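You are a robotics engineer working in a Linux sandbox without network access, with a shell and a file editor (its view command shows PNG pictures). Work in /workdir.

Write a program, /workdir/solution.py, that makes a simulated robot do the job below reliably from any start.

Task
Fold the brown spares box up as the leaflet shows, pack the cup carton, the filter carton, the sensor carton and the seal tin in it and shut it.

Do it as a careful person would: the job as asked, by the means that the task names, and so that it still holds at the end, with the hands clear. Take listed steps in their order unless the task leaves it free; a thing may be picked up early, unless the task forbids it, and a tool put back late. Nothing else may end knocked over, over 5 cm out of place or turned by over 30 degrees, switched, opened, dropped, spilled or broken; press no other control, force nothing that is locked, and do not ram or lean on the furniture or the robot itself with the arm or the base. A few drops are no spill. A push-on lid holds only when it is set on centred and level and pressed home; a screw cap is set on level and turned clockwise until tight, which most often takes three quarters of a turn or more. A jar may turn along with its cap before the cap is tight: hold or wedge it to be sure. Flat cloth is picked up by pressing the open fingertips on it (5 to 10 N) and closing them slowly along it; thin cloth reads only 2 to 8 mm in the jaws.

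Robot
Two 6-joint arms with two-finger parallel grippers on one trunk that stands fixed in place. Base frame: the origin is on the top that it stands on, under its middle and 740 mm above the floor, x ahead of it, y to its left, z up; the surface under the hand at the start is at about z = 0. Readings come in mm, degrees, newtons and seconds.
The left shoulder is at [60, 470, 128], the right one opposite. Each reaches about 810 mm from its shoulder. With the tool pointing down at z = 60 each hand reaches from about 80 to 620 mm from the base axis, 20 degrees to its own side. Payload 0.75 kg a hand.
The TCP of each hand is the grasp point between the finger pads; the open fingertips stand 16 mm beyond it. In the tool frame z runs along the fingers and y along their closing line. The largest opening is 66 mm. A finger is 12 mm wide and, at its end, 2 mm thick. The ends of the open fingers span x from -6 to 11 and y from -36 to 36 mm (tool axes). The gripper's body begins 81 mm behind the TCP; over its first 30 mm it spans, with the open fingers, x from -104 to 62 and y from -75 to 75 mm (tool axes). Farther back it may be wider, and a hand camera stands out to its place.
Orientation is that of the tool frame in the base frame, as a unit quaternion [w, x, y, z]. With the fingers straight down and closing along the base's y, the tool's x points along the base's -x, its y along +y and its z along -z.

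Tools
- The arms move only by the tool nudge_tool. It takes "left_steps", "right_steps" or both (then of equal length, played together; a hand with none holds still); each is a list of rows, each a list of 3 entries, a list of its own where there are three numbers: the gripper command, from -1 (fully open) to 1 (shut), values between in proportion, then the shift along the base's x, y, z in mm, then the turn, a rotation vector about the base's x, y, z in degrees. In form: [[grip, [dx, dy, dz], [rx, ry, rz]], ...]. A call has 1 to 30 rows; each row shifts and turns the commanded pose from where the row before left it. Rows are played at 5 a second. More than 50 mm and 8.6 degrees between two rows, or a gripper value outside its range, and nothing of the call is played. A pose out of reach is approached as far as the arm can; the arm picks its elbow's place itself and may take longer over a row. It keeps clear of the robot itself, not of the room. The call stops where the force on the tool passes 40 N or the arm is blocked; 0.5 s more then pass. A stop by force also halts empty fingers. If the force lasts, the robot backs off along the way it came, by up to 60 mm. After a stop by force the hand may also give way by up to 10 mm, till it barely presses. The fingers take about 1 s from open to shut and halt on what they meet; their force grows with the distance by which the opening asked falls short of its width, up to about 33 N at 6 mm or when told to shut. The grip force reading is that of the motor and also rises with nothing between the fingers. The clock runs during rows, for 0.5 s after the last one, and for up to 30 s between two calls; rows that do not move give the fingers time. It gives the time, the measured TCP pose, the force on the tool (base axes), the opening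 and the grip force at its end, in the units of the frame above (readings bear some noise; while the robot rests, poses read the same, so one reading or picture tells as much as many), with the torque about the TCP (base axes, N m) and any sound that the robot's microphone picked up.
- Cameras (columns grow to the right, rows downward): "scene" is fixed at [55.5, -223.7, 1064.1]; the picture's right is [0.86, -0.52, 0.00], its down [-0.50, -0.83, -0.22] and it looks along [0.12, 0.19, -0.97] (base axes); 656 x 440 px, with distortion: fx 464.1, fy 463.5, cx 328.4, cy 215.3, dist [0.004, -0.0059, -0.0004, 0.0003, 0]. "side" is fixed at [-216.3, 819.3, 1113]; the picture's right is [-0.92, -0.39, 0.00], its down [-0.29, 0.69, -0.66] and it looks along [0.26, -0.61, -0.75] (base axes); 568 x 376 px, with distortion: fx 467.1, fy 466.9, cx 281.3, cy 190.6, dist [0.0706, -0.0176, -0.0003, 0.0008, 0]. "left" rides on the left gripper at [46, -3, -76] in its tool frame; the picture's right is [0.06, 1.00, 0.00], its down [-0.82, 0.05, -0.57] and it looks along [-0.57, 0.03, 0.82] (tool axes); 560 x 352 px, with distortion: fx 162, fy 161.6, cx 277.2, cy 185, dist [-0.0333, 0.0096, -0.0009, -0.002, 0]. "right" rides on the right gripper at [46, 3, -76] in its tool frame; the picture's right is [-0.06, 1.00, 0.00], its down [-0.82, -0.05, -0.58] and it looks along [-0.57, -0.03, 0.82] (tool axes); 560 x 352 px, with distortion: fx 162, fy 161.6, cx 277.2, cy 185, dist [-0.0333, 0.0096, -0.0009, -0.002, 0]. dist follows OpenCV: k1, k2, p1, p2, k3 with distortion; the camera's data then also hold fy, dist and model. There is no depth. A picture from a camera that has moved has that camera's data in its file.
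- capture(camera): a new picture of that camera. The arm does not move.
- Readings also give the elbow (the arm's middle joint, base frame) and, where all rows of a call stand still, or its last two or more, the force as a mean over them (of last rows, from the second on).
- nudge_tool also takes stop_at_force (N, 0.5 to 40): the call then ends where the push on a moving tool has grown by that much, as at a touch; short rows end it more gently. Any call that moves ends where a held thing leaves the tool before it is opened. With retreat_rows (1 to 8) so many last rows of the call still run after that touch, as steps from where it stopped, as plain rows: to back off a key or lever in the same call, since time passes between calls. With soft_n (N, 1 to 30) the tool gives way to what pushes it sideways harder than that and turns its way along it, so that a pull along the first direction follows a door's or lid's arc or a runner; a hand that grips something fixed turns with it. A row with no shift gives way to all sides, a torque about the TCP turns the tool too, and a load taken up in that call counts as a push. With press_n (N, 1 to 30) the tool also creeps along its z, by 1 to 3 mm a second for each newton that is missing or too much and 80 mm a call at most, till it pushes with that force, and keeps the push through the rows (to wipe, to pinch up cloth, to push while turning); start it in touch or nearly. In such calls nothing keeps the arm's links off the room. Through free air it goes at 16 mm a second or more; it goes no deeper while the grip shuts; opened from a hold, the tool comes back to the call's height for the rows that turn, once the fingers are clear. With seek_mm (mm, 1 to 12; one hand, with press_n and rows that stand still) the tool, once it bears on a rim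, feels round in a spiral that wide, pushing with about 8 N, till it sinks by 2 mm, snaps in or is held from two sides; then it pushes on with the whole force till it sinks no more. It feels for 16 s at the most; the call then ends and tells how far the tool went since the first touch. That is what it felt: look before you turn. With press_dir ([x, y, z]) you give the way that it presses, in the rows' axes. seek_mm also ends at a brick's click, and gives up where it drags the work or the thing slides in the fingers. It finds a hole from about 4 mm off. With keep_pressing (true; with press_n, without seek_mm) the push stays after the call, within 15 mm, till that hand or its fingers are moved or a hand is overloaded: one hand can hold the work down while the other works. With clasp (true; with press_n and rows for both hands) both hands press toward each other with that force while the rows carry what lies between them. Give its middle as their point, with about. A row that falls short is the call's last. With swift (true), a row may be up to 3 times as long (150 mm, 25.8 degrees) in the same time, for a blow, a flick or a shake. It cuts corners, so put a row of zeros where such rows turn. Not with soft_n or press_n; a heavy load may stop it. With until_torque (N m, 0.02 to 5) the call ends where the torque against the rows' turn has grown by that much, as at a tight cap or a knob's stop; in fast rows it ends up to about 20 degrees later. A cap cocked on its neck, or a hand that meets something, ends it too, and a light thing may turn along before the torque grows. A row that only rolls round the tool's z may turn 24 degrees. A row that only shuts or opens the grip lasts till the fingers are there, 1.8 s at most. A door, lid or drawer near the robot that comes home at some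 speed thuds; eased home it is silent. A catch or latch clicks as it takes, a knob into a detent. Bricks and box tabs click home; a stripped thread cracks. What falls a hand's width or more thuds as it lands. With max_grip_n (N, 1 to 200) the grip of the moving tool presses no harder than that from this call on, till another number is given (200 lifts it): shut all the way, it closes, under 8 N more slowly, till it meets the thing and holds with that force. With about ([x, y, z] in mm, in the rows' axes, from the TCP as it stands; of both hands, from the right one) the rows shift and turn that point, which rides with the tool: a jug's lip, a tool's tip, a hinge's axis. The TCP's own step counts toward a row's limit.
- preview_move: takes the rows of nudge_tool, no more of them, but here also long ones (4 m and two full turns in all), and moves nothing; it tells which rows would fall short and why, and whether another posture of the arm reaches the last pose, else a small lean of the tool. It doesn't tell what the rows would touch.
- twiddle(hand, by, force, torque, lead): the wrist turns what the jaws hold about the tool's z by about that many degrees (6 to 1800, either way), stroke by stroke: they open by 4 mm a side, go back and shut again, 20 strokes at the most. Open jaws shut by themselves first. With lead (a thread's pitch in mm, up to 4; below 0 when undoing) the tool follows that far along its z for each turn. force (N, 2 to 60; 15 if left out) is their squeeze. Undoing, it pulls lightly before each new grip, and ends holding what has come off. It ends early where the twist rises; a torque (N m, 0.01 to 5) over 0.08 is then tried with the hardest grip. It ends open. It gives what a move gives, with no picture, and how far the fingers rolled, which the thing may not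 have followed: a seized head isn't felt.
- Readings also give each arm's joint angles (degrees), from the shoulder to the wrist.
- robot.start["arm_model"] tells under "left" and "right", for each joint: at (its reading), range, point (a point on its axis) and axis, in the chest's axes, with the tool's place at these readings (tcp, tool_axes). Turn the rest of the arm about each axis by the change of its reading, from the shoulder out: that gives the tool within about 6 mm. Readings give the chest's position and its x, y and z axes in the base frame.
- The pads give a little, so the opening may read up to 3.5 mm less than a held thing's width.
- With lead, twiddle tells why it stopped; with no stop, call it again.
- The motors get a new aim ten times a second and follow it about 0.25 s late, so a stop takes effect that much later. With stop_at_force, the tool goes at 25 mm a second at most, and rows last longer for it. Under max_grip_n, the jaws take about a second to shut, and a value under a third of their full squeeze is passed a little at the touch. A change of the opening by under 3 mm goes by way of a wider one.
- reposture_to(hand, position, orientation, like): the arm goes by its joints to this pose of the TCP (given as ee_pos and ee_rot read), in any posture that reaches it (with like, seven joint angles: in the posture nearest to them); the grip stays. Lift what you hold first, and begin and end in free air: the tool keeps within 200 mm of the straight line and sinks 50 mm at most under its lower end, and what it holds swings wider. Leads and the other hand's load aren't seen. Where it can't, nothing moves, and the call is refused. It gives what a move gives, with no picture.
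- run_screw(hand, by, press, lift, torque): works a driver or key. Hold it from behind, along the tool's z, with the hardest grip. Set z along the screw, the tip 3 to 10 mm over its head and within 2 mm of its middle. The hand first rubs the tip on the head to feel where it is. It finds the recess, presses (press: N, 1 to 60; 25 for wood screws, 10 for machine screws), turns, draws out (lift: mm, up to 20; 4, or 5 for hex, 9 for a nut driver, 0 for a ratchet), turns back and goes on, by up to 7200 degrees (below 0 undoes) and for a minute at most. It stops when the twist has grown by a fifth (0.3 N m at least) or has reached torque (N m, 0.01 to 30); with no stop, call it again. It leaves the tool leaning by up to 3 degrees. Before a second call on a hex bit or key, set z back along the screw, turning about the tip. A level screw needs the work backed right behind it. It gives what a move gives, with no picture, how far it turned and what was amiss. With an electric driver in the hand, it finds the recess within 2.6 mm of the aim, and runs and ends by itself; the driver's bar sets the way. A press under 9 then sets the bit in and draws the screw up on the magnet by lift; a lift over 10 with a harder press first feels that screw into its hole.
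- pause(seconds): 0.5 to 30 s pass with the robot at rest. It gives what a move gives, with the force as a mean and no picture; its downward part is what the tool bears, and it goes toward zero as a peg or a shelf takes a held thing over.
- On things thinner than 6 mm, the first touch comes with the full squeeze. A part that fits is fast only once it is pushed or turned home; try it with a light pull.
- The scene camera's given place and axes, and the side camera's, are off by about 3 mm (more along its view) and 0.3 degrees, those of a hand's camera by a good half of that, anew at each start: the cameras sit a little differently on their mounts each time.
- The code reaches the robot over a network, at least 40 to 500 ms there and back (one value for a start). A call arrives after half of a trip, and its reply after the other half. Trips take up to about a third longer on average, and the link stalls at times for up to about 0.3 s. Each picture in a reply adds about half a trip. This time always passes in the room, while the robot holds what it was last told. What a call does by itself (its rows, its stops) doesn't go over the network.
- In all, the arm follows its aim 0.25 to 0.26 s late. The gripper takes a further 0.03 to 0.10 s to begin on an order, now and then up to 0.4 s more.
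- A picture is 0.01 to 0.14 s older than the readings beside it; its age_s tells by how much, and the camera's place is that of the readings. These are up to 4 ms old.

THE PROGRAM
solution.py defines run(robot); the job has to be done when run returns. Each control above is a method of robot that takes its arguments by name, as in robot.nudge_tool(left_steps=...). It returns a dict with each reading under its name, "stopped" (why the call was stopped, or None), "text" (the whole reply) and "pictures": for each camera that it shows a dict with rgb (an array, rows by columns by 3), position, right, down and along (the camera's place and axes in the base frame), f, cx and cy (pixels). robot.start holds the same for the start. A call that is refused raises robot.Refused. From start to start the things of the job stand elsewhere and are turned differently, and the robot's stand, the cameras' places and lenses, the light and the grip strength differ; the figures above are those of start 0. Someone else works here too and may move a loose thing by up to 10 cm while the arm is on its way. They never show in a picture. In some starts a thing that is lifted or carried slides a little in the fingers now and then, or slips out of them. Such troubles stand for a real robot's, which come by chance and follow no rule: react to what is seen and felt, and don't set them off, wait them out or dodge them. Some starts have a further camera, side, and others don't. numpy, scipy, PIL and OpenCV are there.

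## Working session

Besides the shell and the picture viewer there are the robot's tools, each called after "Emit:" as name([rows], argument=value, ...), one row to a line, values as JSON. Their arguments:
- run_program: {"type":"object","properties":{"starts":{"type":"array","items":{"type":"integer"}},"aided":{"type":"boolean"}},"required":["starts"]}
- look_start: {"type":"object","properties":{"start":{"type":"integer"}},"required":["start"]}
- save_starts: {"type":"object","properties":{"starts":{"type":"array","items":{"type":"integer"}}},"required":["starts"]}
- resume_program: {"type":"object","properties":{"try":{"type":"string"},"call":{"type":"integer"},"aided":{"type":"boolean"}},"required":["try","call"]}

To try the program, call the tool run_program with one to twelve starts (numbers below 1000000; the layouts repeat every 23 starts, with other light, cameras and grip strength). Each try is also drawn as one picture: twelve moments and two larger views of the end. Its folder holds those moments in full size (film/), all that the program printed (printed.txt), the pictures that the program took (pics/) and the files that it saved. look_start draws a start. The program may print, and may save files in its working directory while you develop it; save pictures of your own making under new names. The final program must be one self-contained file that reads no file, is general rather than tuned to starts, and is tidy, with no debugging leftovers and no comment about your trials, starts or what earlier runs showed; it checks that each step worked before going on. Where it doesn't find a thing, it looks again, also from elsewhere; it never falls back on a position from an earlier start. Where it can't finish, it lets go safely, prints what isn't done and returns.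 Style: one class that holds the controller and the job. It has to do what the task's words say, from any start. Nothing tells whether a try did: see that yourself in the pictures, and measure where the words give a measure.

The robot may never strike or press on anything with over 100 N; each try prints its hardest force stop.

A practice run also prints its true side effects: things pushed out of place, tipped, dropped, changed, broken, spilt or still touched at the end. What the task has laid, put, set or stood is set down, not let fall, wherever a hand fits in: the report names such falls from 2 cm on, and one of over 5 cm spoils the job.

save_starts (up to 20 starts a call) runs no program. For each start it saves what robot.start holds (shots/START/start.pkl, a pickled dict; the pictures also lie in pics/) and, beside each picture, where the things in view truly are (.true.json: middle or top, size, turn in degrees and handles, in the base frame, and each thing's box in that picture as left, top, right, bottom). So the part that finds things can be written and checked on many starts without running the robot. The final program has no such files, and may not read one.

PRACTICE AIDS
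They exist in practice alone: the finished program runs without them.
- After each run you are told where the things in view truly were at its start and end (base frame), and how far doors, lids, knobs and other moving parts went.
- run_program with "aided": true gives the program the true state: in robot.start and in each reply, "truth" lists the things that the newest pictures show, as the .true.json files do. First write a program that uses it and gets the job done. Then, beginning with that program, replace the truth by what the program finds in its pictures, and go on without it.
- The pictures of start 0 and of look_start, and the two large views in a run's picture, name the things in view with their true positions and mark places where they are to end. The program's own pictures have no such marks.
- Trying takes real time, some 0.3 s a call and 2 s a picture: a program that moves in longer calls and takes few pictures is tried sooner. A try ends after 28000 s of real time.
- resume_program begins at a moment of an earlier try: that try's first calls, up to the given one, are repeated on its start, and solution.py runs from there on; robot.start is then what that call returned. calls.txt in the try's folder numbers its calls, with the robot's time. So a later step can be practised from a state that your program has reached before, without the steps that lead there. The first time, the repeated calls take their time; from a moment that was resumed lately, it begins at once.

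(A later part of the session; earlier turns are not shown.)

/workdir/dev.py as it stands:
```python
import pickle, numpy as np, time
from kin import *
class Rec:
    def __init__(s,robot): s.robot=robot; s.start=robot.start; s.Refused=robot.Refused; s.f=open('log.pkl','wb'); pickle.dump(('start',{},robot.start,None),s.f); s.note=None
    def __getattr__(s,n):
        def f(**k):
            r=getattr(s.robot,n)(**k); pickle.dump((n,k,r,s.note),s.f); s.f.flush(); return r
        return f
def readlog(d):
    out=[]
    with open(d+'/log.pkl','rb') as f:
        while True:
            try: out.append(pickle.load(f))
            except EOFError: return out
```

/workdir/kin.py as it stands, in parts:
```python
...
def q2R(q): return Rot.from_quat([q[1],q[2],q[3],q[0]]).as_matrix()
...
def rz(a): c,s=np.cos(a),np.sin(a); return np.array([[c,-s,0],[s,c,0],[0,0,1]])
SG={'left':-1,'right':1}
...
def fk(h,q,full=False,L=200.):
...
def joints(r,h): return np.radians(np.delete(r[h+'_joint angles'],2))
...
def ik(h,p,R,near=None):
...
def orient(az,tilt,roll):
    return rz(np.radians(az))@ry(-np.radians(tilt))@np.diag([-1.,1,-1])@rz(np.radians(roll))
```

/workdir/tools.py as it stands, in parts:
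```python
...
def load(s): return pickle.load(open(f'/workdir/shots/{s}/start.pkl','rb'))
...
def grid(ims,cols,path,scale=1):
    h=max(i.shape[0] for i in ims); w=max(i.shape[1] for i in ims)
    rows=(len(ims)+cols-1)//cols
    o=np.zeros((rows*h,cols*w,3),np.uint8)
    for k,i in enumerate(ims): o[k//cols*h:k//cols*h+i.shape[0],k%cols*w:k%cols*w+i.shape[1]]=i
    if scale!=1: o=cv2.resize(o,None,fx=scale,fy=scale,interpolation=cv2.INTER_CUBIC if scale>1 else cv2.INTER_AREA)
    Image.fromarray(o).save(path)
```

```bash
cd /workdir; cat > tmp/an1.py <<'EOF'
import sys; sys.path.insert(0,'/workdir')
from dev import *
np.set_printoptions(precision=2,suppress=True,linewidth=170)
L=readlog('runs/005_start10')
for h in ['left']:
    for n,k,r,note in L[:16]:
        if n=='nudge_tool' and h+'_steps' in k: print(r[h+'_joint angles'], r['time_s'],len(k[h+'_steps']))
for d in ['10','33']:
  L=readlog('runs/005_start'+d)
  h='right'; qp=joints(L[0][2],h); D=[];T=[];S=[]
  for n,k,r,note in L:
    if n=='nudge_tool' and h+'_steps' in k:
        q=joints(r,h); qc=ik(h,*note[h],q); p,R,J,e,w=fk(h,q,True)
        tau=J.T@np.r_[np.array(r[h+'_contact_force'])/1000,r[h+'_torque']]
        if d=='10': print(np.degrees(q-qp).round(0),np.degrees(q-qc),tau)
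        D.append(np.degrees(q-qc));T.append(tau);S.append(q-qp); qp=q
  D=np.array(D);T=np.array(T)
  for j in range(6):
    A=np.c_[T[:,j],np.ones(len(T))]; c=np.linalg.lstsq(A,D[:,j],rcond=None)[0]; print(j,c,'kp',57.3/c[0],np.std(A@c-D[:,j]))
EOF
python3 tmp/an1.py
```

```text
[54.5, -24.1, 0.0, 108.6, 4.0, 86.3, -15.6] 3.3 13
[54.2, 5.1, 0.0, 116.4, 27.2, 48.9, -145.5] 7.8 19
[58.9, -0.1, 0.0, 116.3, 5.9, 55.5, -175.1] 10.8 21
[59.3, -0.2, 0.0, 116.3, 5.4, 55.6, -175.1] 12.2 28
[53.3, 6.6, 0.0, 104.1, 5.9, 65.4, -74.4] 17.0 18
[41.4, -13.8, 0.0, 110.3, 8.4, 83.2, -115.5] 19.8 8
[57.5, 16.3, 0.0, 85.2, 1.7, 91.1, -109.8] 22.5 8
[37.4, -25.1, 0.0, 127.3, 29.0, 71.5, -90.7] 25.9 11
[ 51. -21.  26.   3. -14. -18.] [-0.54  0.57 -0.42  0.52  0.35 -0.1 ] [-0.7  -0.04 -3.25 -0.37 -1.65  0.03]
[  6.  36.  -6.  25. -59. -86.] [-0.11 -0.03  0.47  1.74  1.03 -1.6 ] [ 0.61 -0.19  2.42 -0.17  1.63 -0.06]
[ 13.  32. -49. -20.  36. 136.] [ 0.24 -0.62  2.06 -0.83 -1.28  0.22] [ 0.28  2.19  5.74 -0.32  4.09 -0.08]
[  5. -22.  38.  -7.  -9.  -2.] [ 0.24  1.51  0.25 -0.42 -0.09  0.78] [-0.51 -0.18 -4.4  -0.05 -2.78  0.06]
[ -15.   12.  -27.   12.   18. -139.] [-0.07  0.54 -0.56  0.74  1.51  0.1 ] [ 1.24  2.08  5.8  -0.23  3.81 -0.  ]
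[ -4. -18.  42.  18. -42.  -2.] [-0.07  2.22 -0.97  1.27  1.8  -1.27] [-0.79  0.72 -3.6   0.13 -1.92 -0.11]
[ 16.  12. -27. -30.  39.  76.] [-0.17 -0.41  0.57  0.44  0.13 -0.39] [ 0.03  2.23  5.93 -0.15  3.31 -0.06]
[-16. -12.  14.  37. -30. -91.] [ 0.09  2.17 -0.82 -0.26  1.51  0.58] [-0.42  0.9  -2.74  0.29 -1.69 -0.05]
[ 15. -16.  13. -34.  12.  53.] [-0.6   1.9  -0.92  1.48  0.51 -1.49] [-0.73  0.35 -4.03 -0.1  -2.98  0.03]
[ -4.  13. -14.  -7.  -1. 126.] [ 0.92 -0.14  0.58 -1.2  -0.1   1.28] [0.25 1.38 5.05 0.23 2.68 0.03]
[ 6. 11. -6. 11. -2.  9.] [ 0.47  0.1   0.04 -1.75  0.59  1.74] [-0.24  1.02  4.65 -0.39  2.99 -0.07]
[  -6.   26.  -44.    1.   24. -124.] [-0.03  0.36  0.32  0.95  0.13 -0.15] [ 1.02  4.17  7.14 -0.08  5.32  0.05]
[  8. -27.  39. -23.  -9.  14.] [-0.36  2.53 -1.3   1.4   0.41 -1.23] [ 0.41  0.05 -4.9  -0.23 -3.89  0.01]
[-10.  10.  -4.  34. -31. 101.] [ 0.41  0.24 -0.88 -3.22  0.63  3.44] [-0.21 -2.39 -1.59  0.14 -0.24  0.02]
[ -8.  -9.  -5.  -1.  37. -61.] [ 0.36  2.3   0.31  0.06 -0.51  0.64] [1.17 3.56 2.89 0.   0.54 0.04]
[  4.   4. -10. -15.   7.  32.] [ 0.18  0.23  0.16 -0.43 -0.17  0.49] [ 0.08  1.25  4.1  -0.06  2.96 -0.03]
[  9. -18.  42. -25. -26.   9.] [-0.13  1.73  0.05 -0.   -0.43 -0.11] [-0.15 -0.02 -4.3  -0.52 -2.35  0.01]
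[ -7.  14. -14.  51.  -8. -35.] [ 0.35 -0.33  0.86 -0.35 -0.36  0.58] [ 1.38  0.2   3.95 -0.38  2.7  -0.08]
[ -2.   4.  -7. -16.   1.  26.] [ 0.55 -0.22  0.95 -0.72 -0.82  0.58] [ 0.84  1.1   4.83 -0.07  2.7   0.05]
[ 16.  -1.   0. -33. -13. -77.] [-0.57  2.76 -0.9   2.78  0.67 -2.71] [ 0.57  1.39 -2.01  0.08 -1.25  0.08]
[-15.  -5.   6.  25.  24.  -3.] [ 0.02  2.26 -0.95  0.7   0.25 -0.83] [-0.27 -0.23 -4.79  0.02 -3.44 -0.05]
[-11. -46.  20.  -5.  33.  37.] [-0.04  1.17 -0.52  0.42 -0.15 -0.4 ] [ 0.44  0.58 -1.07  0.3  -1.47 -0.06]
[-50.   4.  -4.  -4.  -1.  20.] [ 0.62 -0.71  0.2  -0.02  0.29  0.39] [ 0.32  0.65  3.9   0.35  1.98 -0.02]
0 [0.15 0.05] kp 390.52361631559484 0.37098286302281136
1 [-0.07  0.94] kp -848.6273745830525 1.114681956219948
2 [ 0.13 -0.18] kp 430.93512881511003 0.5595331598629981
3 [-0.13  0.14] kp -454.30833017159125 1.2386301392183805
4 [-0.07  0.29] kp -872.0387954253794 0.7056925354119338
5 [0.19 0.02] kp 307.93171136606855 1.239592696401831
0 [ 0.14 -0.01] kp 420.09684787776536 0.2868781350974732
1 [-0.06  0.78] kp -903.9947578479566 1.1265077710185647
2 [0.13 0.12] kp 440.14263877185897 0.48200952148244647
3 [0.06 0.22] kp 946.0968886570186 0.9631922374243697
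4 [-0.07  0.2 ] kp -852.3158460101441 0.6591597746861027
5 [-2.38 -0.22] kp -24.04240957677934 0.853036087125411
```

```bash
cd /workdir; cat > solution.py <<'EOF'
import sys; sys.path.insert(0,'/workdir')
from dev import *
def run(robot):
    t0=time.time()
    robot=Rec(robot); r=robot.start
    cmd={h:(np.array(r[h+'_ee_pos']),q2R(r[h+'_ee_rot'])) for h in SG}
    def go(goals,g=-1,still=0):
        n=1; ds={}
        for h,(p,R) in goals.items():
            p0,R0=cmd[h]; d=p-p0; rv=Rot.from_matrix(R@R0.T).as_rotvec(degrees=True)
            n=max(n,int(max(np.linalg.norm(d)/25,np.linalg.norm(rv)/7))+1); ds[h]=(d,rv)
            cmd[h]=(p,R)
        robot.note=dict(cmd)
        return robot.nudge_tool(**{h+'_steps':[[g,(d/n).tolist(),(rv/n).tolist()]]*n+[[g,[0,0,0],[0,0,0]]]*still for h,(d,rv) in ds.items()})
    P={'right':(np.array([250,50,120.]),orient(70,35,0)),'left':(np.array([250,250,150.]),orient(-50,0,0))}
    go({h:(np.array([250,-SG[h]*300,220.]),orient(SG[h]*50,0,0)) for h in SG})
    go(P)
    q={h:ik(h,*P[h]) for h in SG}
    for j in range(6):
        for d in [1]*6+[-1]*12+[1]*6:
            for h in SG: q[h][j]+=np.radians(.6*d)
            go({h:fk(h,q[h]) for h in SG})
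    for k in range(3): go({h:fk(h,q[h]) for h in SG},still=5)
    print('real',time.time()-t0)
EOF
```

```text
(no output)
```

Emit:
run_program(starts=[10])

```text
start 10: the program ran to its end; ended at 154 s after 149 calls; force stops 0; side effects: none; picture: runs/006_start10/film.png
truly, at the start (base frame, mm): brown spares box middle [216.0, 93.0, 2.0], turned 1.0 degrees; cup carton middle [227.0, -287.0, 15.0], turned 140.0 degrees; brown spares box inside top [215.0, 95.0, 3.0], turned 1.0 degrees; filter carton middle [164.0, -227.0, 14.0], turned 131.0 degrees; sensor carton middle [286.0, -226.0, 14.0], turned 133.0 degrees; seal tin middle [224.0, -164.0, 14.0], turned 136.0 degrees; leaflet middle [492.0, 107.0, 133.0], turned -85.0 degrees; brown spares box right front ear middle [338.0, -2.0, 2.0], turned to -0.0 degrees (shut 90.0, open 0.0); brown spares box right side middle [336.0, 96.0, 2.0], turned to 0.0 degrees (shut 90.0, open 0.0); brown spares box front wall middle [218.0, -3.0, 2.0], turned to -0.0 degrees (shut 90.0, open 0.0); brown spares box wall top middle [218.0, -30.0, 2.0], turned to -0.0 degrees (shut 90.0, open 0.0); brown spares box inner wall middle [219.0, -57.0, 2.0], turned to 0.0 degrees (shut 90.0, open 0.0); brown spares box right back ear middle [334.0, 191.0, 2.0], turned to 0.0 degrees (shut 90.0, open 0.0); brown spares box back wall middle [213.0, 189.0, 2.0], turned to -0.0 degrees (shut 90.0, open 0.0); brown spares box left front ear middle [97.0, -7.0, 2.0], turned to -0.0 degrees (shut 90.0, open 0.0); brown spares box right lid wing middle [322.0, 285.0, 2.0], turned to 0.0 degrees (shut 90.0, open 0.0)
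truly, at the end (base frame, mm): brown spares box middle [216.0, 93.0, 2.0], turned 1.0 degrees; cup carton middle [227.0, -287.0, 15.0], turned 140.0 degrees; brown spares box inside top [215.0, 95.0, 3.0], turned 1.0 degrees; filter carton middle [164.0, -227.0, 14.0], turned 131.0 degrees; sensor carton middle [286.0, -226.0, 14.0], turned 133.0 degrees; seal tin middle [224.0, -164.0, 14.0], turned 136.0 degrees; brown spares box front wall middle [218.0, -3.0, 2.0], turned to -0.0 degrees (shut 90.0, open 0.0); brown spares box wall top middle [218.0, -30.0, 2.0], turned to -0.0 degrees (shut 90.0, open 0.0); brown spares box right front ear middle [338.0, -2.0, 2.0], turned to -0.0 degrees (shut 90.0, open 0.0); brown spares box right side middle [336.0, 96.0, 2.0], turned to 0.0 degrees (shut 90.0, open 0.0); brown spares box inner wall middle [219.0, -57.0, 2.0], turned to 0.0 degrees (shut 90.0, open 0.0); brown spares box lid middle [212.0, 279.0, 2.0], turned to 0.0 degrees (shut 90.0, open 0.0); brown spares box back wall middle [213.0, 189.0, 2.0], turned to -0.0 degrees (shut 90.0, open 0.0); brown spares box right lid wing middle [322.0, 285.0, 2.0], turned to 0.0 degrees (shut 90.0, open 0.0); brown spares box right back ear middle [334.0, 191.0, 2.0], turned to 0.0 degrees (shut 90.0, open 0.0); brown spares box lid flap middle [210.0, 365.0, 2.0], turned to 0.0 degrees (shut 90.0, open 0.0)
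truly, parts that move: brown spares box right front ear turns from 90 (shut) to 0 (open) degrees: -0 at the start, -0 to -0 on the way, -0 at the end; brown spares box right side turns from 90 (shut) to 0 (open) degrees: 0 at the start, 0 to 0 on the way, 0 at the end; brown spares box front wall turns from 90 (shut) to 0 (open) degrees: -0 at the start, -0 to -0 on the way, -0 at the end; brown spares box wall top turns from 90 (shut) to 0 (open) degrees: -0 at the start, -0 to -0 on the way, -0 at the end; brown spares box inner wall turns from 90 (shut) to 0 (open) degrees: 0 at the start, 0 to 0 on the way, 0 at the end; brown spares box right back ear turns from 90 (shut) to 0 (open) degrees: 0 at the start, 0 to 0 on the way, 0 at the end; brown spares box back wall turns from 90 (shut) to 0 (open) degrees: -0 at the start, -0 to -0 on the way, -0 at the end; brown spares box left front ear turns from 90 (shut) to 0 (open) degrees: -0 at the start, -0 to -0 on the way, -0 at the end
real 186.36424684524536
```

```bash
cd /workdir; cat > tmp/an2.py <<'EOF'
import sys,glob; sys.path.insert(0,'/workdir')
from dev import *
np.set_printoptions(precision=1,suppress=True,linewidth=220)
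L=readlog(sorted(glob.glob('runs/*'))[-1])[3:]
for h in SG:
  print(h)
  for j in range(6):
    E=[];Q=[];F=[]
    for n,k,r,note in L[j*24:j*24+24]:
        q=joints(r,h); qc=ik(h,*note[h],q); E.append(np.degrees(q-qc)[j]); Q.append(np.degrees(q)); F.append(r[h+'_contact_force'])
    Q=np.array(Q); print(j,'q',Q[:,j]-Q[0,j],'\n  e',np.array(E),'others',np.ptp(Q,axis=0), 'F',np.array(F)[5],np.array(F)[17])
print([l[2]['time_s'] for l in L[:5]])
EOF
python3 tmp/an2.py
```

```text
left
0 q [ 0.   0.7  1.3  2.   2.5  3.1  3.   2.3  1.7  1.1  0.5 -0.1 -0.8 -1.2 -1.9 -2.6 -3.2 -3.8 -3.6 -3.  -2.4 -1.8 -1.1 -0.5] 
  e [-1.2 -1.1 -1.1 -1.  -1.1 -1.1 -0.6 -0.7 -0.7 -0.7 -0.7 -0.7 -0.8 -0.6 -0.7 -0.8 -0.8 -0.8 -1.2 -1.2 -1.2 -1.2 -1.1 -1.1] others [6.9 0.2 0.2 0.1 0.2 0.2] F [-2.4  4.3 -1.4] [-2.   1.8 -0.3]
1 q [ 0.   0.6  0.8  1.4  2.   2.5  2.5  2.5  2.5  1.8  1.6  1.   0.5 -0.3 -0.9 -1.4 -2.1 -2.8 -2.8 -2.8 -2.5 -2.2 -1.5 -0.6] 
  e [-1.2 -1.2 -1.6 -1.6 -1.6 -1.7 -1.1 -0.5  0.1  0.   0.4  0.4  0.5  0.3  0.3  0.4  0.3  0.2 -0.4 -1.  -1.3 -1.6 -1.5 -1.2] others [0.3 5.3 0.2 0.3 0.1 0.3] F [0.1 0.  6. ] [ 5.2 -3.6 -2. ]
2 q [ 0.   0.7  1.3  1.9  2.4  3.1  3.1  2.8  2.   1.5  0.8  0.2 -0.3 -0.9 -1.7 -2.1 -2.8 -3.5 -3.5 -3.  -2.6 -2.1 -1.7 -0.9] 
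  e [-0.9 -0.8 -0.8 -0.8 -0.9 -0.8 -0.2  0.1 -0.1  0.  -0.1 -0.1  0.   0.  -0.2  0.  -0.1 -0.2 -0.8 -0.9 -1.1 -1.2 -1.4 -1.2] others [0.2 0.2 6.6 0.2 0.3 0.4] F [ 2.4 -2.4  5.1] [-6.6  7.2 -4.8]
3 q [ 0.   0.8  1.3  1.7  2.4  3.1  2.8  2.5  1.6  1.2  0.6 -0.2 -0.7 -1.1 -1.9 -2.3 -2.9 -3.8 -3.4 -2.9 -2.4 -1.6 -1.  -0.6] 
  e [1.  1.2 1.1 0.9 1.  1.1 1.4 1.7 1.4 1.6 1.6 1.4 1.5 1.7 1.5 1.7 1.7 1.4 1.2 1.1 1.  1.2 1.2 1. ] others [0.2 0.1 0.5 6.9 0.2 0.3] F [ 2.9 -2.5  4.4] [0.4 1.  1.2]
4 q [ 0.   0.4  0.9  1.7  2.3  2.9  2.9  2.3  1.6  1.   0.3 -0.4 -0.6 -1.2 -1.9 -2.7 -3.3 -3.8 -3.8 -3.2 -2.5 -2.  -1.4 -0.7] 
  e [1.3 1.1 1.  1.2 1.2 1.2 1.8 1.8 1.7 1.7 1.6 1.5 1.9 1.9 1.8 1.6 1.6 1.7 1.1 1.1 1.2 1.1 1.1 1.2] others [0.3 0.  0.  0.2 6.7 0.4] F [-0.7  0.2 -1. ] [-0.5  0.   2.4]
5 q [ 0.   0.8  1.1  1.8  2.6  2.9  2.9  2.4  1.7  1.3  0.6 -0.3 -0.7 -1.2 -2.2 -2.6 -3.1 -3.6 -3.6 -2.9 -2.6 -1.9 -1.1 -0.8] 
  e [-1.8 -1.6 -1.9 -1.8 -1.6 -1.9 -1.3 -1.2 -1.3 -1.1 -1.2 -1.5 -1.3 -1.2 -1.6 -1.4 -1.3 -1.2 -1.8 -1.7 -2.  -1.9 -1.7 -2. ] others [0.1 0.1 0.2 0.1 0.1 6.5] F [ 1.9 -4.   2.4] [ 0.1 -1.   0.8]
right
0 q [ 0.   0.8  1.4  2.1  2.4  3.2  2.8  2.3  1.6  1.   0.5 -0.3 -0.8 -1.3 -1.8 -2.6 -3.1 -3.5 -3.3 -2.9 -2.1 -1.6 -1.2 -0.5] 
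  e [-0.2 -0.  -0.   0.1 -0.2 -0.   0.2  0.3  0.2  0.2  0.3  0.1  0.2  0.3  0.4  0.2  0.3  0.5  0.1 -0.1  0.1 -0.  -0.2 -0.1] others [6.7 0.4 0.5 1.3 0.5 1.4] F [-1.3 -6.6  0.5] [-2.9 -4.4  1.5]
1 q [ 0.   0.5  1.1  1.6  2.3  2.9  2.9  2.9  2.9  2.9  2.2  1.7  1.1  0.5  0.  -0.6 -1.3 -1.8 -1.9 -1.9 -1.9 -1.8 -1.3 -0.7] 
  e [-0.5 -0.6 -0.6 -0.7 -0.6 -0.6 -0.   0.6  1.2  1.8  1.7  1.8  1.8  1.8  1.9  1.9  1.8  1.9  1.2  0.6 -0.  -0.5 -0.6 -0.6] others [0.2 4.8 0.  0.9 0.3 0.9] F [-1.1 -3.5  3.5] [ 3.3  8.1 -4.8]
2 q [ 0.   0.7  1.3  2.   2.5  2.9  3.   2.8  2.   1.3  0.8  0.1 -0.6 -1.  -1.7 -2.  -2.7 -3.3 -3.4 -2.7 -2.5 -1.9 -1.3 -0.8] 
  e [0.5 0.6 0.6 0.7 0.6 0.4 1.1 1.5 1.3 1.2 1.3 1.2 1.1 1.3 1.2 1.5 1.4 1.4 0.7 0.8 0.4 0.4 0.4 0.3] others [0.1 0.3 6.4 0.6 0.5 0.6] F [0.6 3.  4. ] [ -4.4 -10.7  -2.3]
3 q [ 0.   0.6  1.3  1.9  2.3  3.2  3.2  1.9  1.5  1.3  0.6 -0.2 -0.4 -1.6 -1.5 -2.8 -2.9 -4.1 -3.4 -3.1 -2.3 -1.4 -1.  -0.8] 
  e [ 0.   0.   0.1  0.1 -0.1  0.2  0.8  0.1  0.3  0.7  0.6  0.4  0.8  0.2  0.9  0.2  0.7  0.1  0.2 -0.1  0.1  0.4  0.2 -0.2] others [0.1 0.2 0.3 7.3 0.4 0.8] F [1.3 3.4 3. ] [0.  0.  2.1]
4 q [ 0.   0.3  1.   1.5  2.2  2.8  2.8  2.6  1.5  1.3  0.6  0.1 -0.7 -1.3 -2.1 -2.4 -3.6 -3.9 -4.  -3.3 -2.7 -2.  -1.2 -1. ] 
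  e [-0.8 -1.1 -1.  -1.1 -1.  -1.  -0.4 -0.  -0.5 -0.1 -0.2 -0.1 -0.3 -0.3 -0.5 -0.2 -0.8 -0.5 -1.2 -1.1 -1.1 -1.  -0.8 -1.2] others [0.1 0.1 0.1 0.7 6.8 0.4] F [-0.2 -2.  -0.6] [1.2 1.4 2.7]
5 q [ 0.   0.3  0.7  2.   2.4  2.6  2.7  2.1  1.5  0.9 -0.2 -0.7 -0.7 -1.2 -2.6 -2.6 -3.5 -4.  -4.2 -4.  -2.7 -2.1 -2.  -1.6] 
  e [-0.1 -0.4 -0.6  0.1 -0.1 -0.5  0.2  0.2  0.2  0.2 -0.3 -0.2  0.4  0.5 -0.3  0.3  0.   0.1 -0.7 -1.1 -0.4 -0.4 -0.9 -1.1] others [0.2 0.  0.1 1.3 0.4 6.9] F [2.9 7.6 3.7] [-0.7 -1.3  0.3]
[7.8, 8.8, 9.7, 10.7, 11.8]
```

```bash
cd /workdir; cat > tmp/cal1.py <<'EOF'
import sys,glob; sys.path.insert(0,'/workdir')
from dev import *; from tools import *
from scipy.ndimage import map_coordinates
np.set_printoptions(precision=2,suppress=True,linewidth=200)
half=[(35,-172),(35,-175.3),(70,-175.3),(70,-172),(90.5,-172),(93.5,-120),(97.5,-120),None,(100,-128.3),(132.5,-128.3),(142.3,-107),(142.3,-68.5),(144.7,-68.5),(144.7,68.5),(142.3,68.5),(142.3,103),(133.5,123.5),(100,123.5),None,(104,131),(115,143.5),(132.5,168),(132.5,229.5),(95,244),None,(87,253),(75,292.5),(0,292.5)]
half=[(0,-172)]+half
P=[];N=[];ID=[]
for s in (1,-1):
  for i,(a,b) in enumerate(zip(half,half[1:])):
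    if a is None or b is None: continue
    a=np.array(a,float);b=np.array(b,float);l=np.linalg.norm(b-a)
    if l<10: continue
    t=(b-a)/l
    for d in np.linspace(3,l-3,int(l/4)):
        P.append((a+t*d)*[s,1]);N.append(np.array([t[1],-t[0]])*[s,1]);ID.append(i)
P=np.array(P);N=np.array(N);ID=np.array(ID)
def proj(c,R,p,X):
    d=(X-p)@R; z=np.maximum(d[:,2],1); x=d[:,0]/z;y=d[:,1]/z;k=c['dist'];r2=np.minimum(x*x+y*y,6);s=1+k[0]*r2+k[1]*r2*r2
    return np.stack([c['f']*(x*s+2*k[2]*x*y+k[3]*(r2+2*x*x))+c['cx'],c['fy']*(y*s+k[2]*(r2+2*y*y)+2*k[3]*x*y)+c['cy']],-1)
def fit(c,box,yaw):
    im=cv2.GaussianBlur(c['rgb'].astype(np.float32),(0,0),.6); br=(im[...,0]-im[...,1]+.3*(im[...,1]-im[...,2]))/(im.sum(2)/3+20); lum=im.mean(2)
    R=np.array([c['right'],c['down'],c['along']]).T; R=Rot.from_matrix(R).as_matrix(); p=np.array(c['position']); p0=p.copy();R0=R.copy()
    Z=rz(np.radians(yaw)); X=np.c_[P,0*P[:,0]]@Z.T+box; n=np.c_[N,0*P[:,0]]@Z.T
    X[:,2]=np.where(((p-X)*n).sum(1)>0,0,3)
    for rad in (30,30,20,12,8,5,3,3):
        u=proj(c,R,p,X); tn=proj(c,R,p,X+np.cross([0,0,1],n))-u; nn=np.c_[tn[:,1],-tn[:,0]]; nn/=np.linalg.norm(nn,axis=1)[:,None]+1e-9
        nn*=np.sign(((proj(c,R,p,X+n)-u)*nn).sum(1))[:,None]
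        s=np.arange(-rad-2,rad+2.1,.5); S=u[:,None]+s[None,:,None]*nn[:,None]
        b=map_coordinates(br,[S[...,1],S[...,0]],order=1,cval=np.nan); l=map_coordinates(lum,[S[...,1],S[...,0]],order=1,cval=0)
        g=np.nan_to_num(b[:,:-4]-b[:,4:]); g[(l[:,:-4]<70)|(l[:,4:]<70)]=0
        k=g.argmax(1); ok=(g.max(1)>.08)&(k>0)&(k<g.shape[1]-1)&(((X-p)@R[:,2])>30); k=np.clip(k,1,g.shape[1]-2); I=np.arange(len(k))
        a_,b_,c_=g[I,k-1],g[I,k],g[I,k+1]; e=s[2:-2][k]+.25*(a_-c_)/np.minimum(a_-2*b_+c_,-1e-6)
        J=np.zeros((len(X),6))
        for j in range(3):
            d=np.eye(3)[j]; J[:,j]=((proj(c,R,p+d*.1,X)-u)*nn).sum(1)/.1; J[:,3+j]=((proj(c,Rot.from_rotvec(d*1e-3).as_matrix()@R,p,X)-u)*nn).sum(1)/np.degrees(1e-3)
        x=np.zeros(6); cur=np.r_[p-p0,Rot.from_matrix(R@R0.T).as_rotvec(degrees=True)]; W=np.diag(1/np.array([15,15,15,5,5,5.])**2)*(rad**2)
        for it in range(10):
            r=e-J@x; w=ok/(1+(r/(rad/3))**2)**2; H=J.T@(J*w[:,None])+W; x=np.linalg.solve(H,J.T@(w*e)-W@cur)
        p=p+x[:3]; R=Rot.from_rotvec(x[3:],degrees=True).as_matrix()@R
    good=ok&(abs(r)<1.2)
    return p,R,p0,R0,good,r,np.sqrt(np.diag(np.linalg.inv(H)))*.5,proj(c,R,p,X),ok
if __name__=='__main__':
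  out={}
  for d in ['10','33','56']:
    L=readlog('runs/005_start'+d); vis=[]; out[d]=[]
    for n,k,r,_ in L:
        if n=='nudge_tool': last=r
        if n=='capture' and k['camera'] in SG:
            h=k['camera']; c=r['pictures'][h]; p,R,p0,R0,good,res,sd,u,ok=fit(c,np.array([216,93,0.]),1.2)
            tp=np.array(last[h+'_ee_pos']); tt=p+R@R0.T@(tp-p0); Rt=q2R(last[h+'_ee_rot'])
            rv=Rot.from_matrix(R@R0.T).as_rotvec(degrees=True)
            if d=='10' : print(h[0],good.sum(),ok.sum(),'dTCP',tt-tp,'rv',rv,'rv tool',Rt.T@rv,'sd',sd[:3].max().round(1))
            out[d].append(dict(h=h,q=joints(last,h),p=p,R=R,p0=p0,R0=R0,tp=tp,Rt=Rt,sd=sd,n=good.sum(),ok=ok.sum(),F=last[h+'_contact_force']))
            im=c['rgb'].copy()
            for a,g in zip(u,good): cv2.circle(im,tuple(int(v) for v in np.clip(a,-999,999).round()),1,(0,0,255) if g else (255,0,0),-1)
            vis.append(im[:260])
    if d=='10': grid(vis[1::5][:6],3,'tmp/a.png')
  pickle.dump(out,open('tmp/cal1.pkl','wb'))
EOF
python3 tmp/cal1.py
```

```text
l 110 110 dTCP [-0.78 -4.07 -3.65] rv [ 0.68 -2.04  0.15] rv tool [0.82 1.92 0.51] sd 1.5
l 193 199 dTCP [ 0.65 -5.85 -1.32] rv [-0.25 -2.52  0.22] rv tool [1.8  1.78 0.21] sd 0.4
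l 189 197 dTCP [ 0.86 -5.89 -0.93] rv [-0.34 -2.51  0.25] rv tool [1.76 1.83 0.16] sd 0.4
l 159 162 dTCP [ 0.43 -3.97 -2.2 ] rv [-0.09 -2.8   0.61] rv tool [-2.38  1.57 -0.28] sd 0.6
l 272 280 dTCP [ 3.07 -1.61 -2.4 ] rv [ 0.84 -2.85  1.25] rv tool [-0.54  3.02 -0.99] sd 0.4
l 229 235 dTCP [ 1.23 -4.77 -2.94] rv [ 0.07 -3.42  0.71] rv tool [-0.8   3.15 -1.28] sd 0.3
l 218 223 dTCP [ 0.32  0.39 -4.89] rv [ 1.41 -2.18  1.5 ] rv tool [-1.7   2.4  -0.58] sd 0.8
l 153 155 dTCP [ 0.54 -6.64 -2.83] rv [ 0.13 -3.02  1.06] rv tool [-2.9  -0.99 -0.94] sd 0.7
l 201 202 dTCP [ 1.38 -6.34 -2.2 ] rv [-0.54 -2.96  0.34] rv tool [ 0.48  2.87 -0.82] sd 0.3
l 158 164 dTCP [ 2.21 -7.53  0.24] rv [-0.8  -2.56  0.14] rv tool [ 1.84  1.94 -0.22] sd 0.9
l 172 175 dTCP [ 3.11 -6.96  0.09] rv [-0.76 -2.52  0.11] rv tool [ 1.34  2.25 -0.32] sd 0.9
l 266 266 dTCP [ 1.39 -6.49 -2.21] rv [ 0.02 -3.14  1.22] rv tool [ 0.22  2.96 -1.58] sd 0.4
l 206 206 dTCP [ 1.01 -5.45 -6.77] rv [ 1.14 -3.34  0.79] rv tool [-1.54  2.61 -1.97] sd 0.5
l 196 200 dTCP [ 0.46 -4.22 -1.78] rv [ 0.78 -2.69  1.31] rv tool [-2.94 -0.87 -0.38] sd 0.8
l 184 188 dTCP [ 3.33 -5.62 -2.07] rv [-0.17 -2.88  0.06] rv tool [ 1.12  2.58 -0.64] sd 0.6
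l 139 139 dTCP [-1.51 -1.71 -6.59] rv [ 1.78 -2.08  1.07] rv tool [-2.59  1.25 -0.62] sd 1.1
l 149 149 dTCP [-2.96 -4.02 -7.47] rv [ 2.27 -1.98  1.52] rv tool [-2.63  1.85 -1.03] sd 1.0
l 162 162 dTCP [ 0.06 -5.24 -4.21] rv [ 0.54 -2.86  1.78] rv tool [-3.04 -0.4  -1.48] sd 1.2
l 140 141 dTCP [-0.38 -6.82 -6.45] rv [ 0.41 -2.62  1.03] rv tool [-0.67  2.53 -1.1 ] sd 0.7
l 189 193 dTCP [-0.27 -4.82 -3.35] rv [ 0.55 -2.73  0.68] rv tool [-0.27  2.84 -0.28] sd 0.3
r 238 239 dTCP [10.44 -5.27  5.93] rv [ 1.91  2.54 -1.08] rv tool [ 0.59 -1.9   2.7 ] sd 0.4
r 144 150 dTCP [-1.68 -4.44  7.04] rv [1.71 3.39 0.34] rv tool [-3.34  1.63  0.82] sd 0.6
r 239 239 dTCP [-2.92 -4.62  4.84] rv [ 1.14  3.68 -0.63] rv tool [-3.25  1.64  1.42] sd 0.2
r 214 214 dTCP [ 4.22 -1.78  7.83] rv [2.47 3.98 0.44] rv tool [ 1.46 -4.46  0.25] sd 0.3
r 231 231 dTCP [ 8.49 -4.31  6.99] rv [ 2.16  2.34 -1.62] rv tool [ 1.09 -2.06  2.7 ] sd 0.3
r 226 231 dTCP [-1.34 -5.27  5.21] rv [ 1.48  4.26 -0.09] rv tool [-3.62 -2.67  0.39] sd 0.2
r 196 196 dTCP [11.06 -3.19  9.11] rv [ 2.58  2.51 -0.72] rv tool [ 1.96 -2.26  2.13] sd 0.5
r 252 252 dTCP [ 2.3  -4.77  5.47] rv [ 1.28  3.6  -0.1 ] rv tool [-1.06 -3.31  1.58] sd 0.5
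r 186 186 dTCP [-3.75 -3.87  3.74] rv [ 1.42  2.98 -0.39] rv tool [-1.83  2.15  1.76] sd 0.7
r 272 274 dTCP [-1.3  -2.16  7.14] rv [ 1.37  3.19 -0.5 ] rv tool [-1.69  2.57  1.69] sd 0.2
r 160 162 dTCP [ 3.64 -5.73  7.05] rv [1.99 3.87 0.8 ] rv tool [-1.88 -3.99  0.35] sd 0.5
r 230 231 dTCP [ 1.29 -7.17  2.33] rv [ 0.45  4.13 -0.03] rv tool [-2.91 -2.81  0.95] sd 0.4
r 123 123 dTCP [ 2.19 -4.06  9.15] rv [ 1.59  2.15 -1.37] rv tool [-1.45  0.75  2.52] sd 1.8
r 231 233 dTCP [-1.86 -4.82  9.89] rv [3.08 3.11 0.39] rv tool [-4.21 -1.21  0.36] sd 0.5
r 224 224 dTCP [-5.69 -4.65  6.95] rv [2.21 3.37 0.87] rv tool [-3.88  1.4   0.04] sd 0.5
r 223 229 dTCP [-3.2  -7.87 -0.3 ] rv [ 0.7   3.52 -1.11] rv tool [-2.52  1.94  2.01] sd 0.3
r 185 185 dTCP [ 2.44 -3.36  9.26] rv [ 2.58  2.55 -1.08] rv tool [-3.15 -0.87  1.91] sd 0.4
r 161 162 dTCP [-0.27 -3.83  7.28] rv [ 2.    2.67 -0.97] rv tool [-2.6   0.72  2.18] sd 0.3
r 157 157 dTCP [ 7.95 -8.07  2.21] rv [ 0.14  2.49 -1.67] rv tool [-0.91 -0.42  2.83] sd 1.0
r 222 228 dTCP [ 1.55 -4.73  5.46] rv [ 2.08  3.26 -0.45] rv tool [-1.82 -3.14  1.4 ] sd 0.3
```

View /workdir/tmp/a.png

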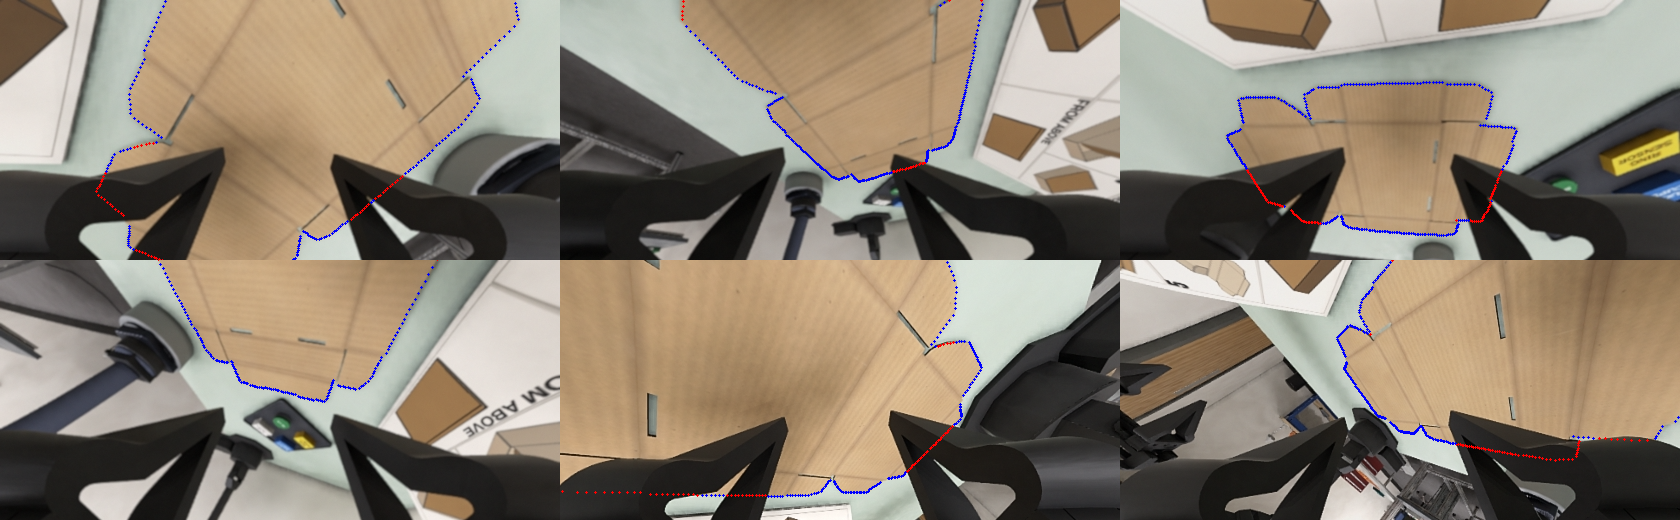

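```bash
cd /workdir; cat > tmp/cal2.py <<'EOF'
import sys,glob; sys.path.insert(0,'/workdir')
from dev import *
from scipy.optimize import least_squares
np.set_printoptions(precision=2,suppress=True,linewidth=200)
out=pickle.load(open('tmp/cal1.pkl','rb'))
def grav(h,q):
    p,R,J,e,w=fk(h,q,True); o=np.array([60,-470.*SG[h],128]); ax=J[3:].T
    ms=[((o+e)/2*.3+e*.7-.0*o,.8,1),((e+w)/2,.85,2),(w+R[:,2]*90-R[:,0]*10,.8,5)]
    t=np.zeros(6); piv=[o,o,e,w,w,w]
    for c,m,last in ms:
        for j in range(last+1): t[j]+=np.cross((c-piv[j])/1000,[0,0,-9.81*m])@ax[j]
    return t
def pred(o,x,use):
    h=o['h']; q=o['q']; p0,R0=fk(h,q); dq=np.radians(x[:6]).copy(); g=grav(h,q)
    if 'sag' in use: dq+=np.radians(x[12:18])*g
    if 'bl' in use: dq+=np.radians(x[24:30])*np.tanh(g/.1)
    if 'sin' in use: dq+=np.radians(x[30:36])*np.sin(q)+np.radians(x[36:42])*(np.cos(q)-1)
    if 'lin' in use: dq+=np.radians(x[42:48])*q
    p1,R1=fk(h,q+dq)
    if 'base' in use:
        B=Rot.from_rotvec(x[21:24],degrees=True).as_matrix(); c=np.array([60,-470.*SG[h],0]); p1=c+B@(p1-c)+x[18:21]; R1=B@R1
    tp=o['tp']+p1-p0; Rt=R1@R0.T@o['Rt']
    mp=o['Rt'].T@(o['p0']-o['tp'])+x[6:9]; mR=Rot.from_rotvec(x[9:12],degrees=True).as_matrix()@o['Rt'].T@o['R0']
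    return tp+Rt@mp,Rt@mR
def res(x,obs,use,raw=False):
    r=[]
    for o in obs:
        p,R=pred(o,x,use); rv=Rot.from_matrix(o['R']@R.T).as_rotvec(degrees=True); d=o['p']-p+np.cross(np.radians(rv),o['tp']-o['p0'])
        r.append(np.r_[d,rv] if raw else np.r_[d/(.6+o['sd'][:3].max()),rv/(.15+o['sd'][3:].max())])
    if raw: return np.array(r)
    return np.r_[np.ravel(r),x/np.r_[[3]*6,[3]*3,[3]*3,[1]*6,[5]*3,[1]*3,[1]*6,[1]*18]]
if __name__=='__main__':
 for d in out:
  for h in SG:
    obs=[o for o in out[d] if o['h']==h and o['sd'][:3].max()<1.2]
    print(d,h,len(obs))
    for use in [(),('sag',),('base',),('sag','base'),('sag','bl','base'),('sag','base','lin'),('sag','base','sin')]:
        s=least_squares(res,np.zeros(48),args=(obs,use),loss='soft_l1',max_nfev=12); x=s.x
        print('  ',use,round(s.cost,1),res(x,obs,use,True).std(0))
        if use in [('sag','base')]: print('       dq',x[:6],'mount',x[6:12],'sag',x[12:18],'base',x[18:24])
EOF
time python3 tmp/cal2.py
```

```text
10 left 19
   () 21.2 [0.97 0.65 0.67 0.08 0.28 0.11]
   ('sag',) 42.4 [1.26 1.01 0.66 0.28 0.37 0.19]
   ('base',) 12.7 [0.59 0.65 0.63 0.1  0.15 0.1 ]
   ('sag', 'base') 10.8 [0.51 0.6  0.53 0.08 0.13 0.1 ]
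       dq [ 0.78 -0.78  1.05 -2.61 -1.98  1.71] mount [ 0.42 -1.37  0.15 -0.13 -0.07 -0.44] sag [-0.    0.06 -0.18  0.09 -0.05 -0.02] base [-4.16 -3.14 -0.13  0.28  0.24 -0.08]
   ('sag', 'bl', 'base') 10.8 [0.52 0.6  0.52 0.08 0.13 0.1 ]
   ('sag', 'base', 'lin') 11.2 [0.57 0.59 0.52 0.08 0.14 0.09]
   ('sag', 'base', 'sin') 11.8 [0.61 0.63 0.54 0.08 0.14 0.08]
10 right 19
   () 18.7 [1.05 0.43 0.49 0.05 0.17 0.17]
   ('sag',) 38.6 [1.74 0.75 0.56 0.1  0.21 0.17]
   ('base',) 13.7 [0.85 0.28 0.31 0.06 0.13 0.16]
   ('sag', 'base') 56.5 [2.35 0.88 0.87 0.18 0.2  0.22]
       dq [-0.57 -0.26  0.07  3.69  0.16 -1.18] mount [ 1.58 -0.33  0.03 -0.06 -0.09 -0.83] sag [-0.    0.03  0.09 -0.24  0.07 -0.  ] base [ 0.03 -0.27  0.01  1.07  0.69 -0.54]
   ('sag', 'bl', 'base') 14.8 [0.92 0.34 0.29 0.05 0.14 0.15]
   ('sag', 'base', 'lin') 25.7 [1.34 0.33 0.39 0.07 0.17 0.16]
   ('sag', 'base', 'sin') 18.5 [1.12 0.31 0.37 0.06 0.13 0.17]
33 left 18
   () 20.1 [0.9  0.59 0.59 0.09 0.27 0.11]
   ('sag',) 17.4 [0.92 0.6  0.33 0.13 0.2  0.11]
   ('base',) 9.9 [0.63 0.46 0.43 0.08 0.13 0.1 ]
   ('sag', 'base') 8.9 [0.58 0.43 0.36 0.08 0.12 0.1 ]
       dq [ 0.8  -0.58  0.77 -2.51 -1.92  1.4 ] mount [-2.12 -0.88  1.37 -0.08  0.05 -0.56] sag [-0.    0.04 -0.16 -0.03 -0.13 -0.01] base [-4.78 -1.83 -1.2   0.36  0.16 -0.09]
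   ('sag', 'bl', 'base') 8.9 [0.58 0.42 0.36 0.08 0.12 0.1 ]
   ('sag', 'base', 'lin') 10.8 [0.65 0.5  0.45 0.09 0.13 0.09]
   ('sag', 'base', 'sin') 10.8 [0.65 0.52 0.45 0.09 0.13 0.09]
33 right 19
   () 25.6 [1.04 0.82 0.87 0.06 0.16 0.19]
   ('sag',) 24.3 [1.01 0.82 0.59 0.08 0.16 0.18]
   ('base',) 13.3 [0.6  0.45 0.46 0.05 0.12 0.17]
   ('sag', 'base') 13.7 [0.65 0.47 0.44 0.07 0.12 0.16]
       dq [-1.21  0.26  0.12  4.48  0.44 -1.25] mount [ 1.22  0.31  0.24 -0.12 -0.19 -1.47] sag [-0.    0.02 -0.1  -0.18  0.08 -0.3 ] base [-0.03 -2.72 -0.33  0.67  0.01 -0.27]
   ('sag', 'bl', 'base') 12.5 [0.61 0.46 0.42 0.06 0.12 0.16]
   ('sag', 'base', 'lin') 87.2 [1.74 0.9  1.99 0.46 0.31 0.41]
   ('sag', 'base', 'sin') 78.6 [1.62 0.89 1.9  0.42 0.3  0.38]
56 left 18
   () 21.1 [0.95 0.66 0.65 0.08 0.3  0.11]
   ('sag',) 18.5 [0.96 0.67 0.45 0.12 0.23 0.12]
   ('base',) 12.7 [0.68 0.67 0.54 0.09 0.17 0.1 ]
   ('sag', 'base') 11.4 [0.64 0.62 0.45 0.07 0.16 0.1 ]
       dq [ 0.81 -0.63  0.86 -2.57 -1.93  2.  ] mount [-1.87 -1.97 -0.76  0.04 -0.14 -0.18] sag [ 0.    0.05 -0.14  0.14 -0.06 -0.05] base [-4.76 -2.73 -0.01  0.23  0.25 -0.09]
   ('sag', 'bl', 'base') 11.3 [0.66 0.62 0.44 0.07 0.15 0.1 ]
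   ('sag', 'base', 'lin') 14.8 [0.76 0.86 0.56 0.1  0.17 0.09]
   ('sag', 'base', 'sin') 10.7 [0.65 0.54 0.44 0.07 0.16 0.08]
56 right 19
   () 25.7 [1.04 0.66 0.86 0.07 0.17 0.17]
   ('sag',) 65.1 [1.5  0.7  0.56 0.17 0.16 0.2 ]
   ('base',) 13.3 [0.64 0.34 0.37 0.06 0.12 0.15]
   ('sag', 'base') 31.8 [1.15 0.51 0.79 0.09 0.16 0.15]
       dq [-0.96  0.46  0.44  4.48  0.34 -2.19] mount [ 4.92 -1.84 -2.41 -0.2  -0.1  -0.44] sag [ 0.   -0.02 -0.13  0.45  0.51 -0.33] base [ 0.22 -1.62  1.28  0.74  0.1  -0.36]
   ('sag', 'bl', 'base') 19.4 [0.84 0.42 0.57 0.06 0.14 0.14]
   ('sag', 'base', 'lin') 33.1 [1.47 0.49 0.45 0.08 0.19 0.15]
   ('sag', 'base', 'sin') 27.3 [1.34 0.47 0.43 0.08 0.15 0.14]
real	2m56.375s
user	3m37.827s
sys	0m0.115s
```

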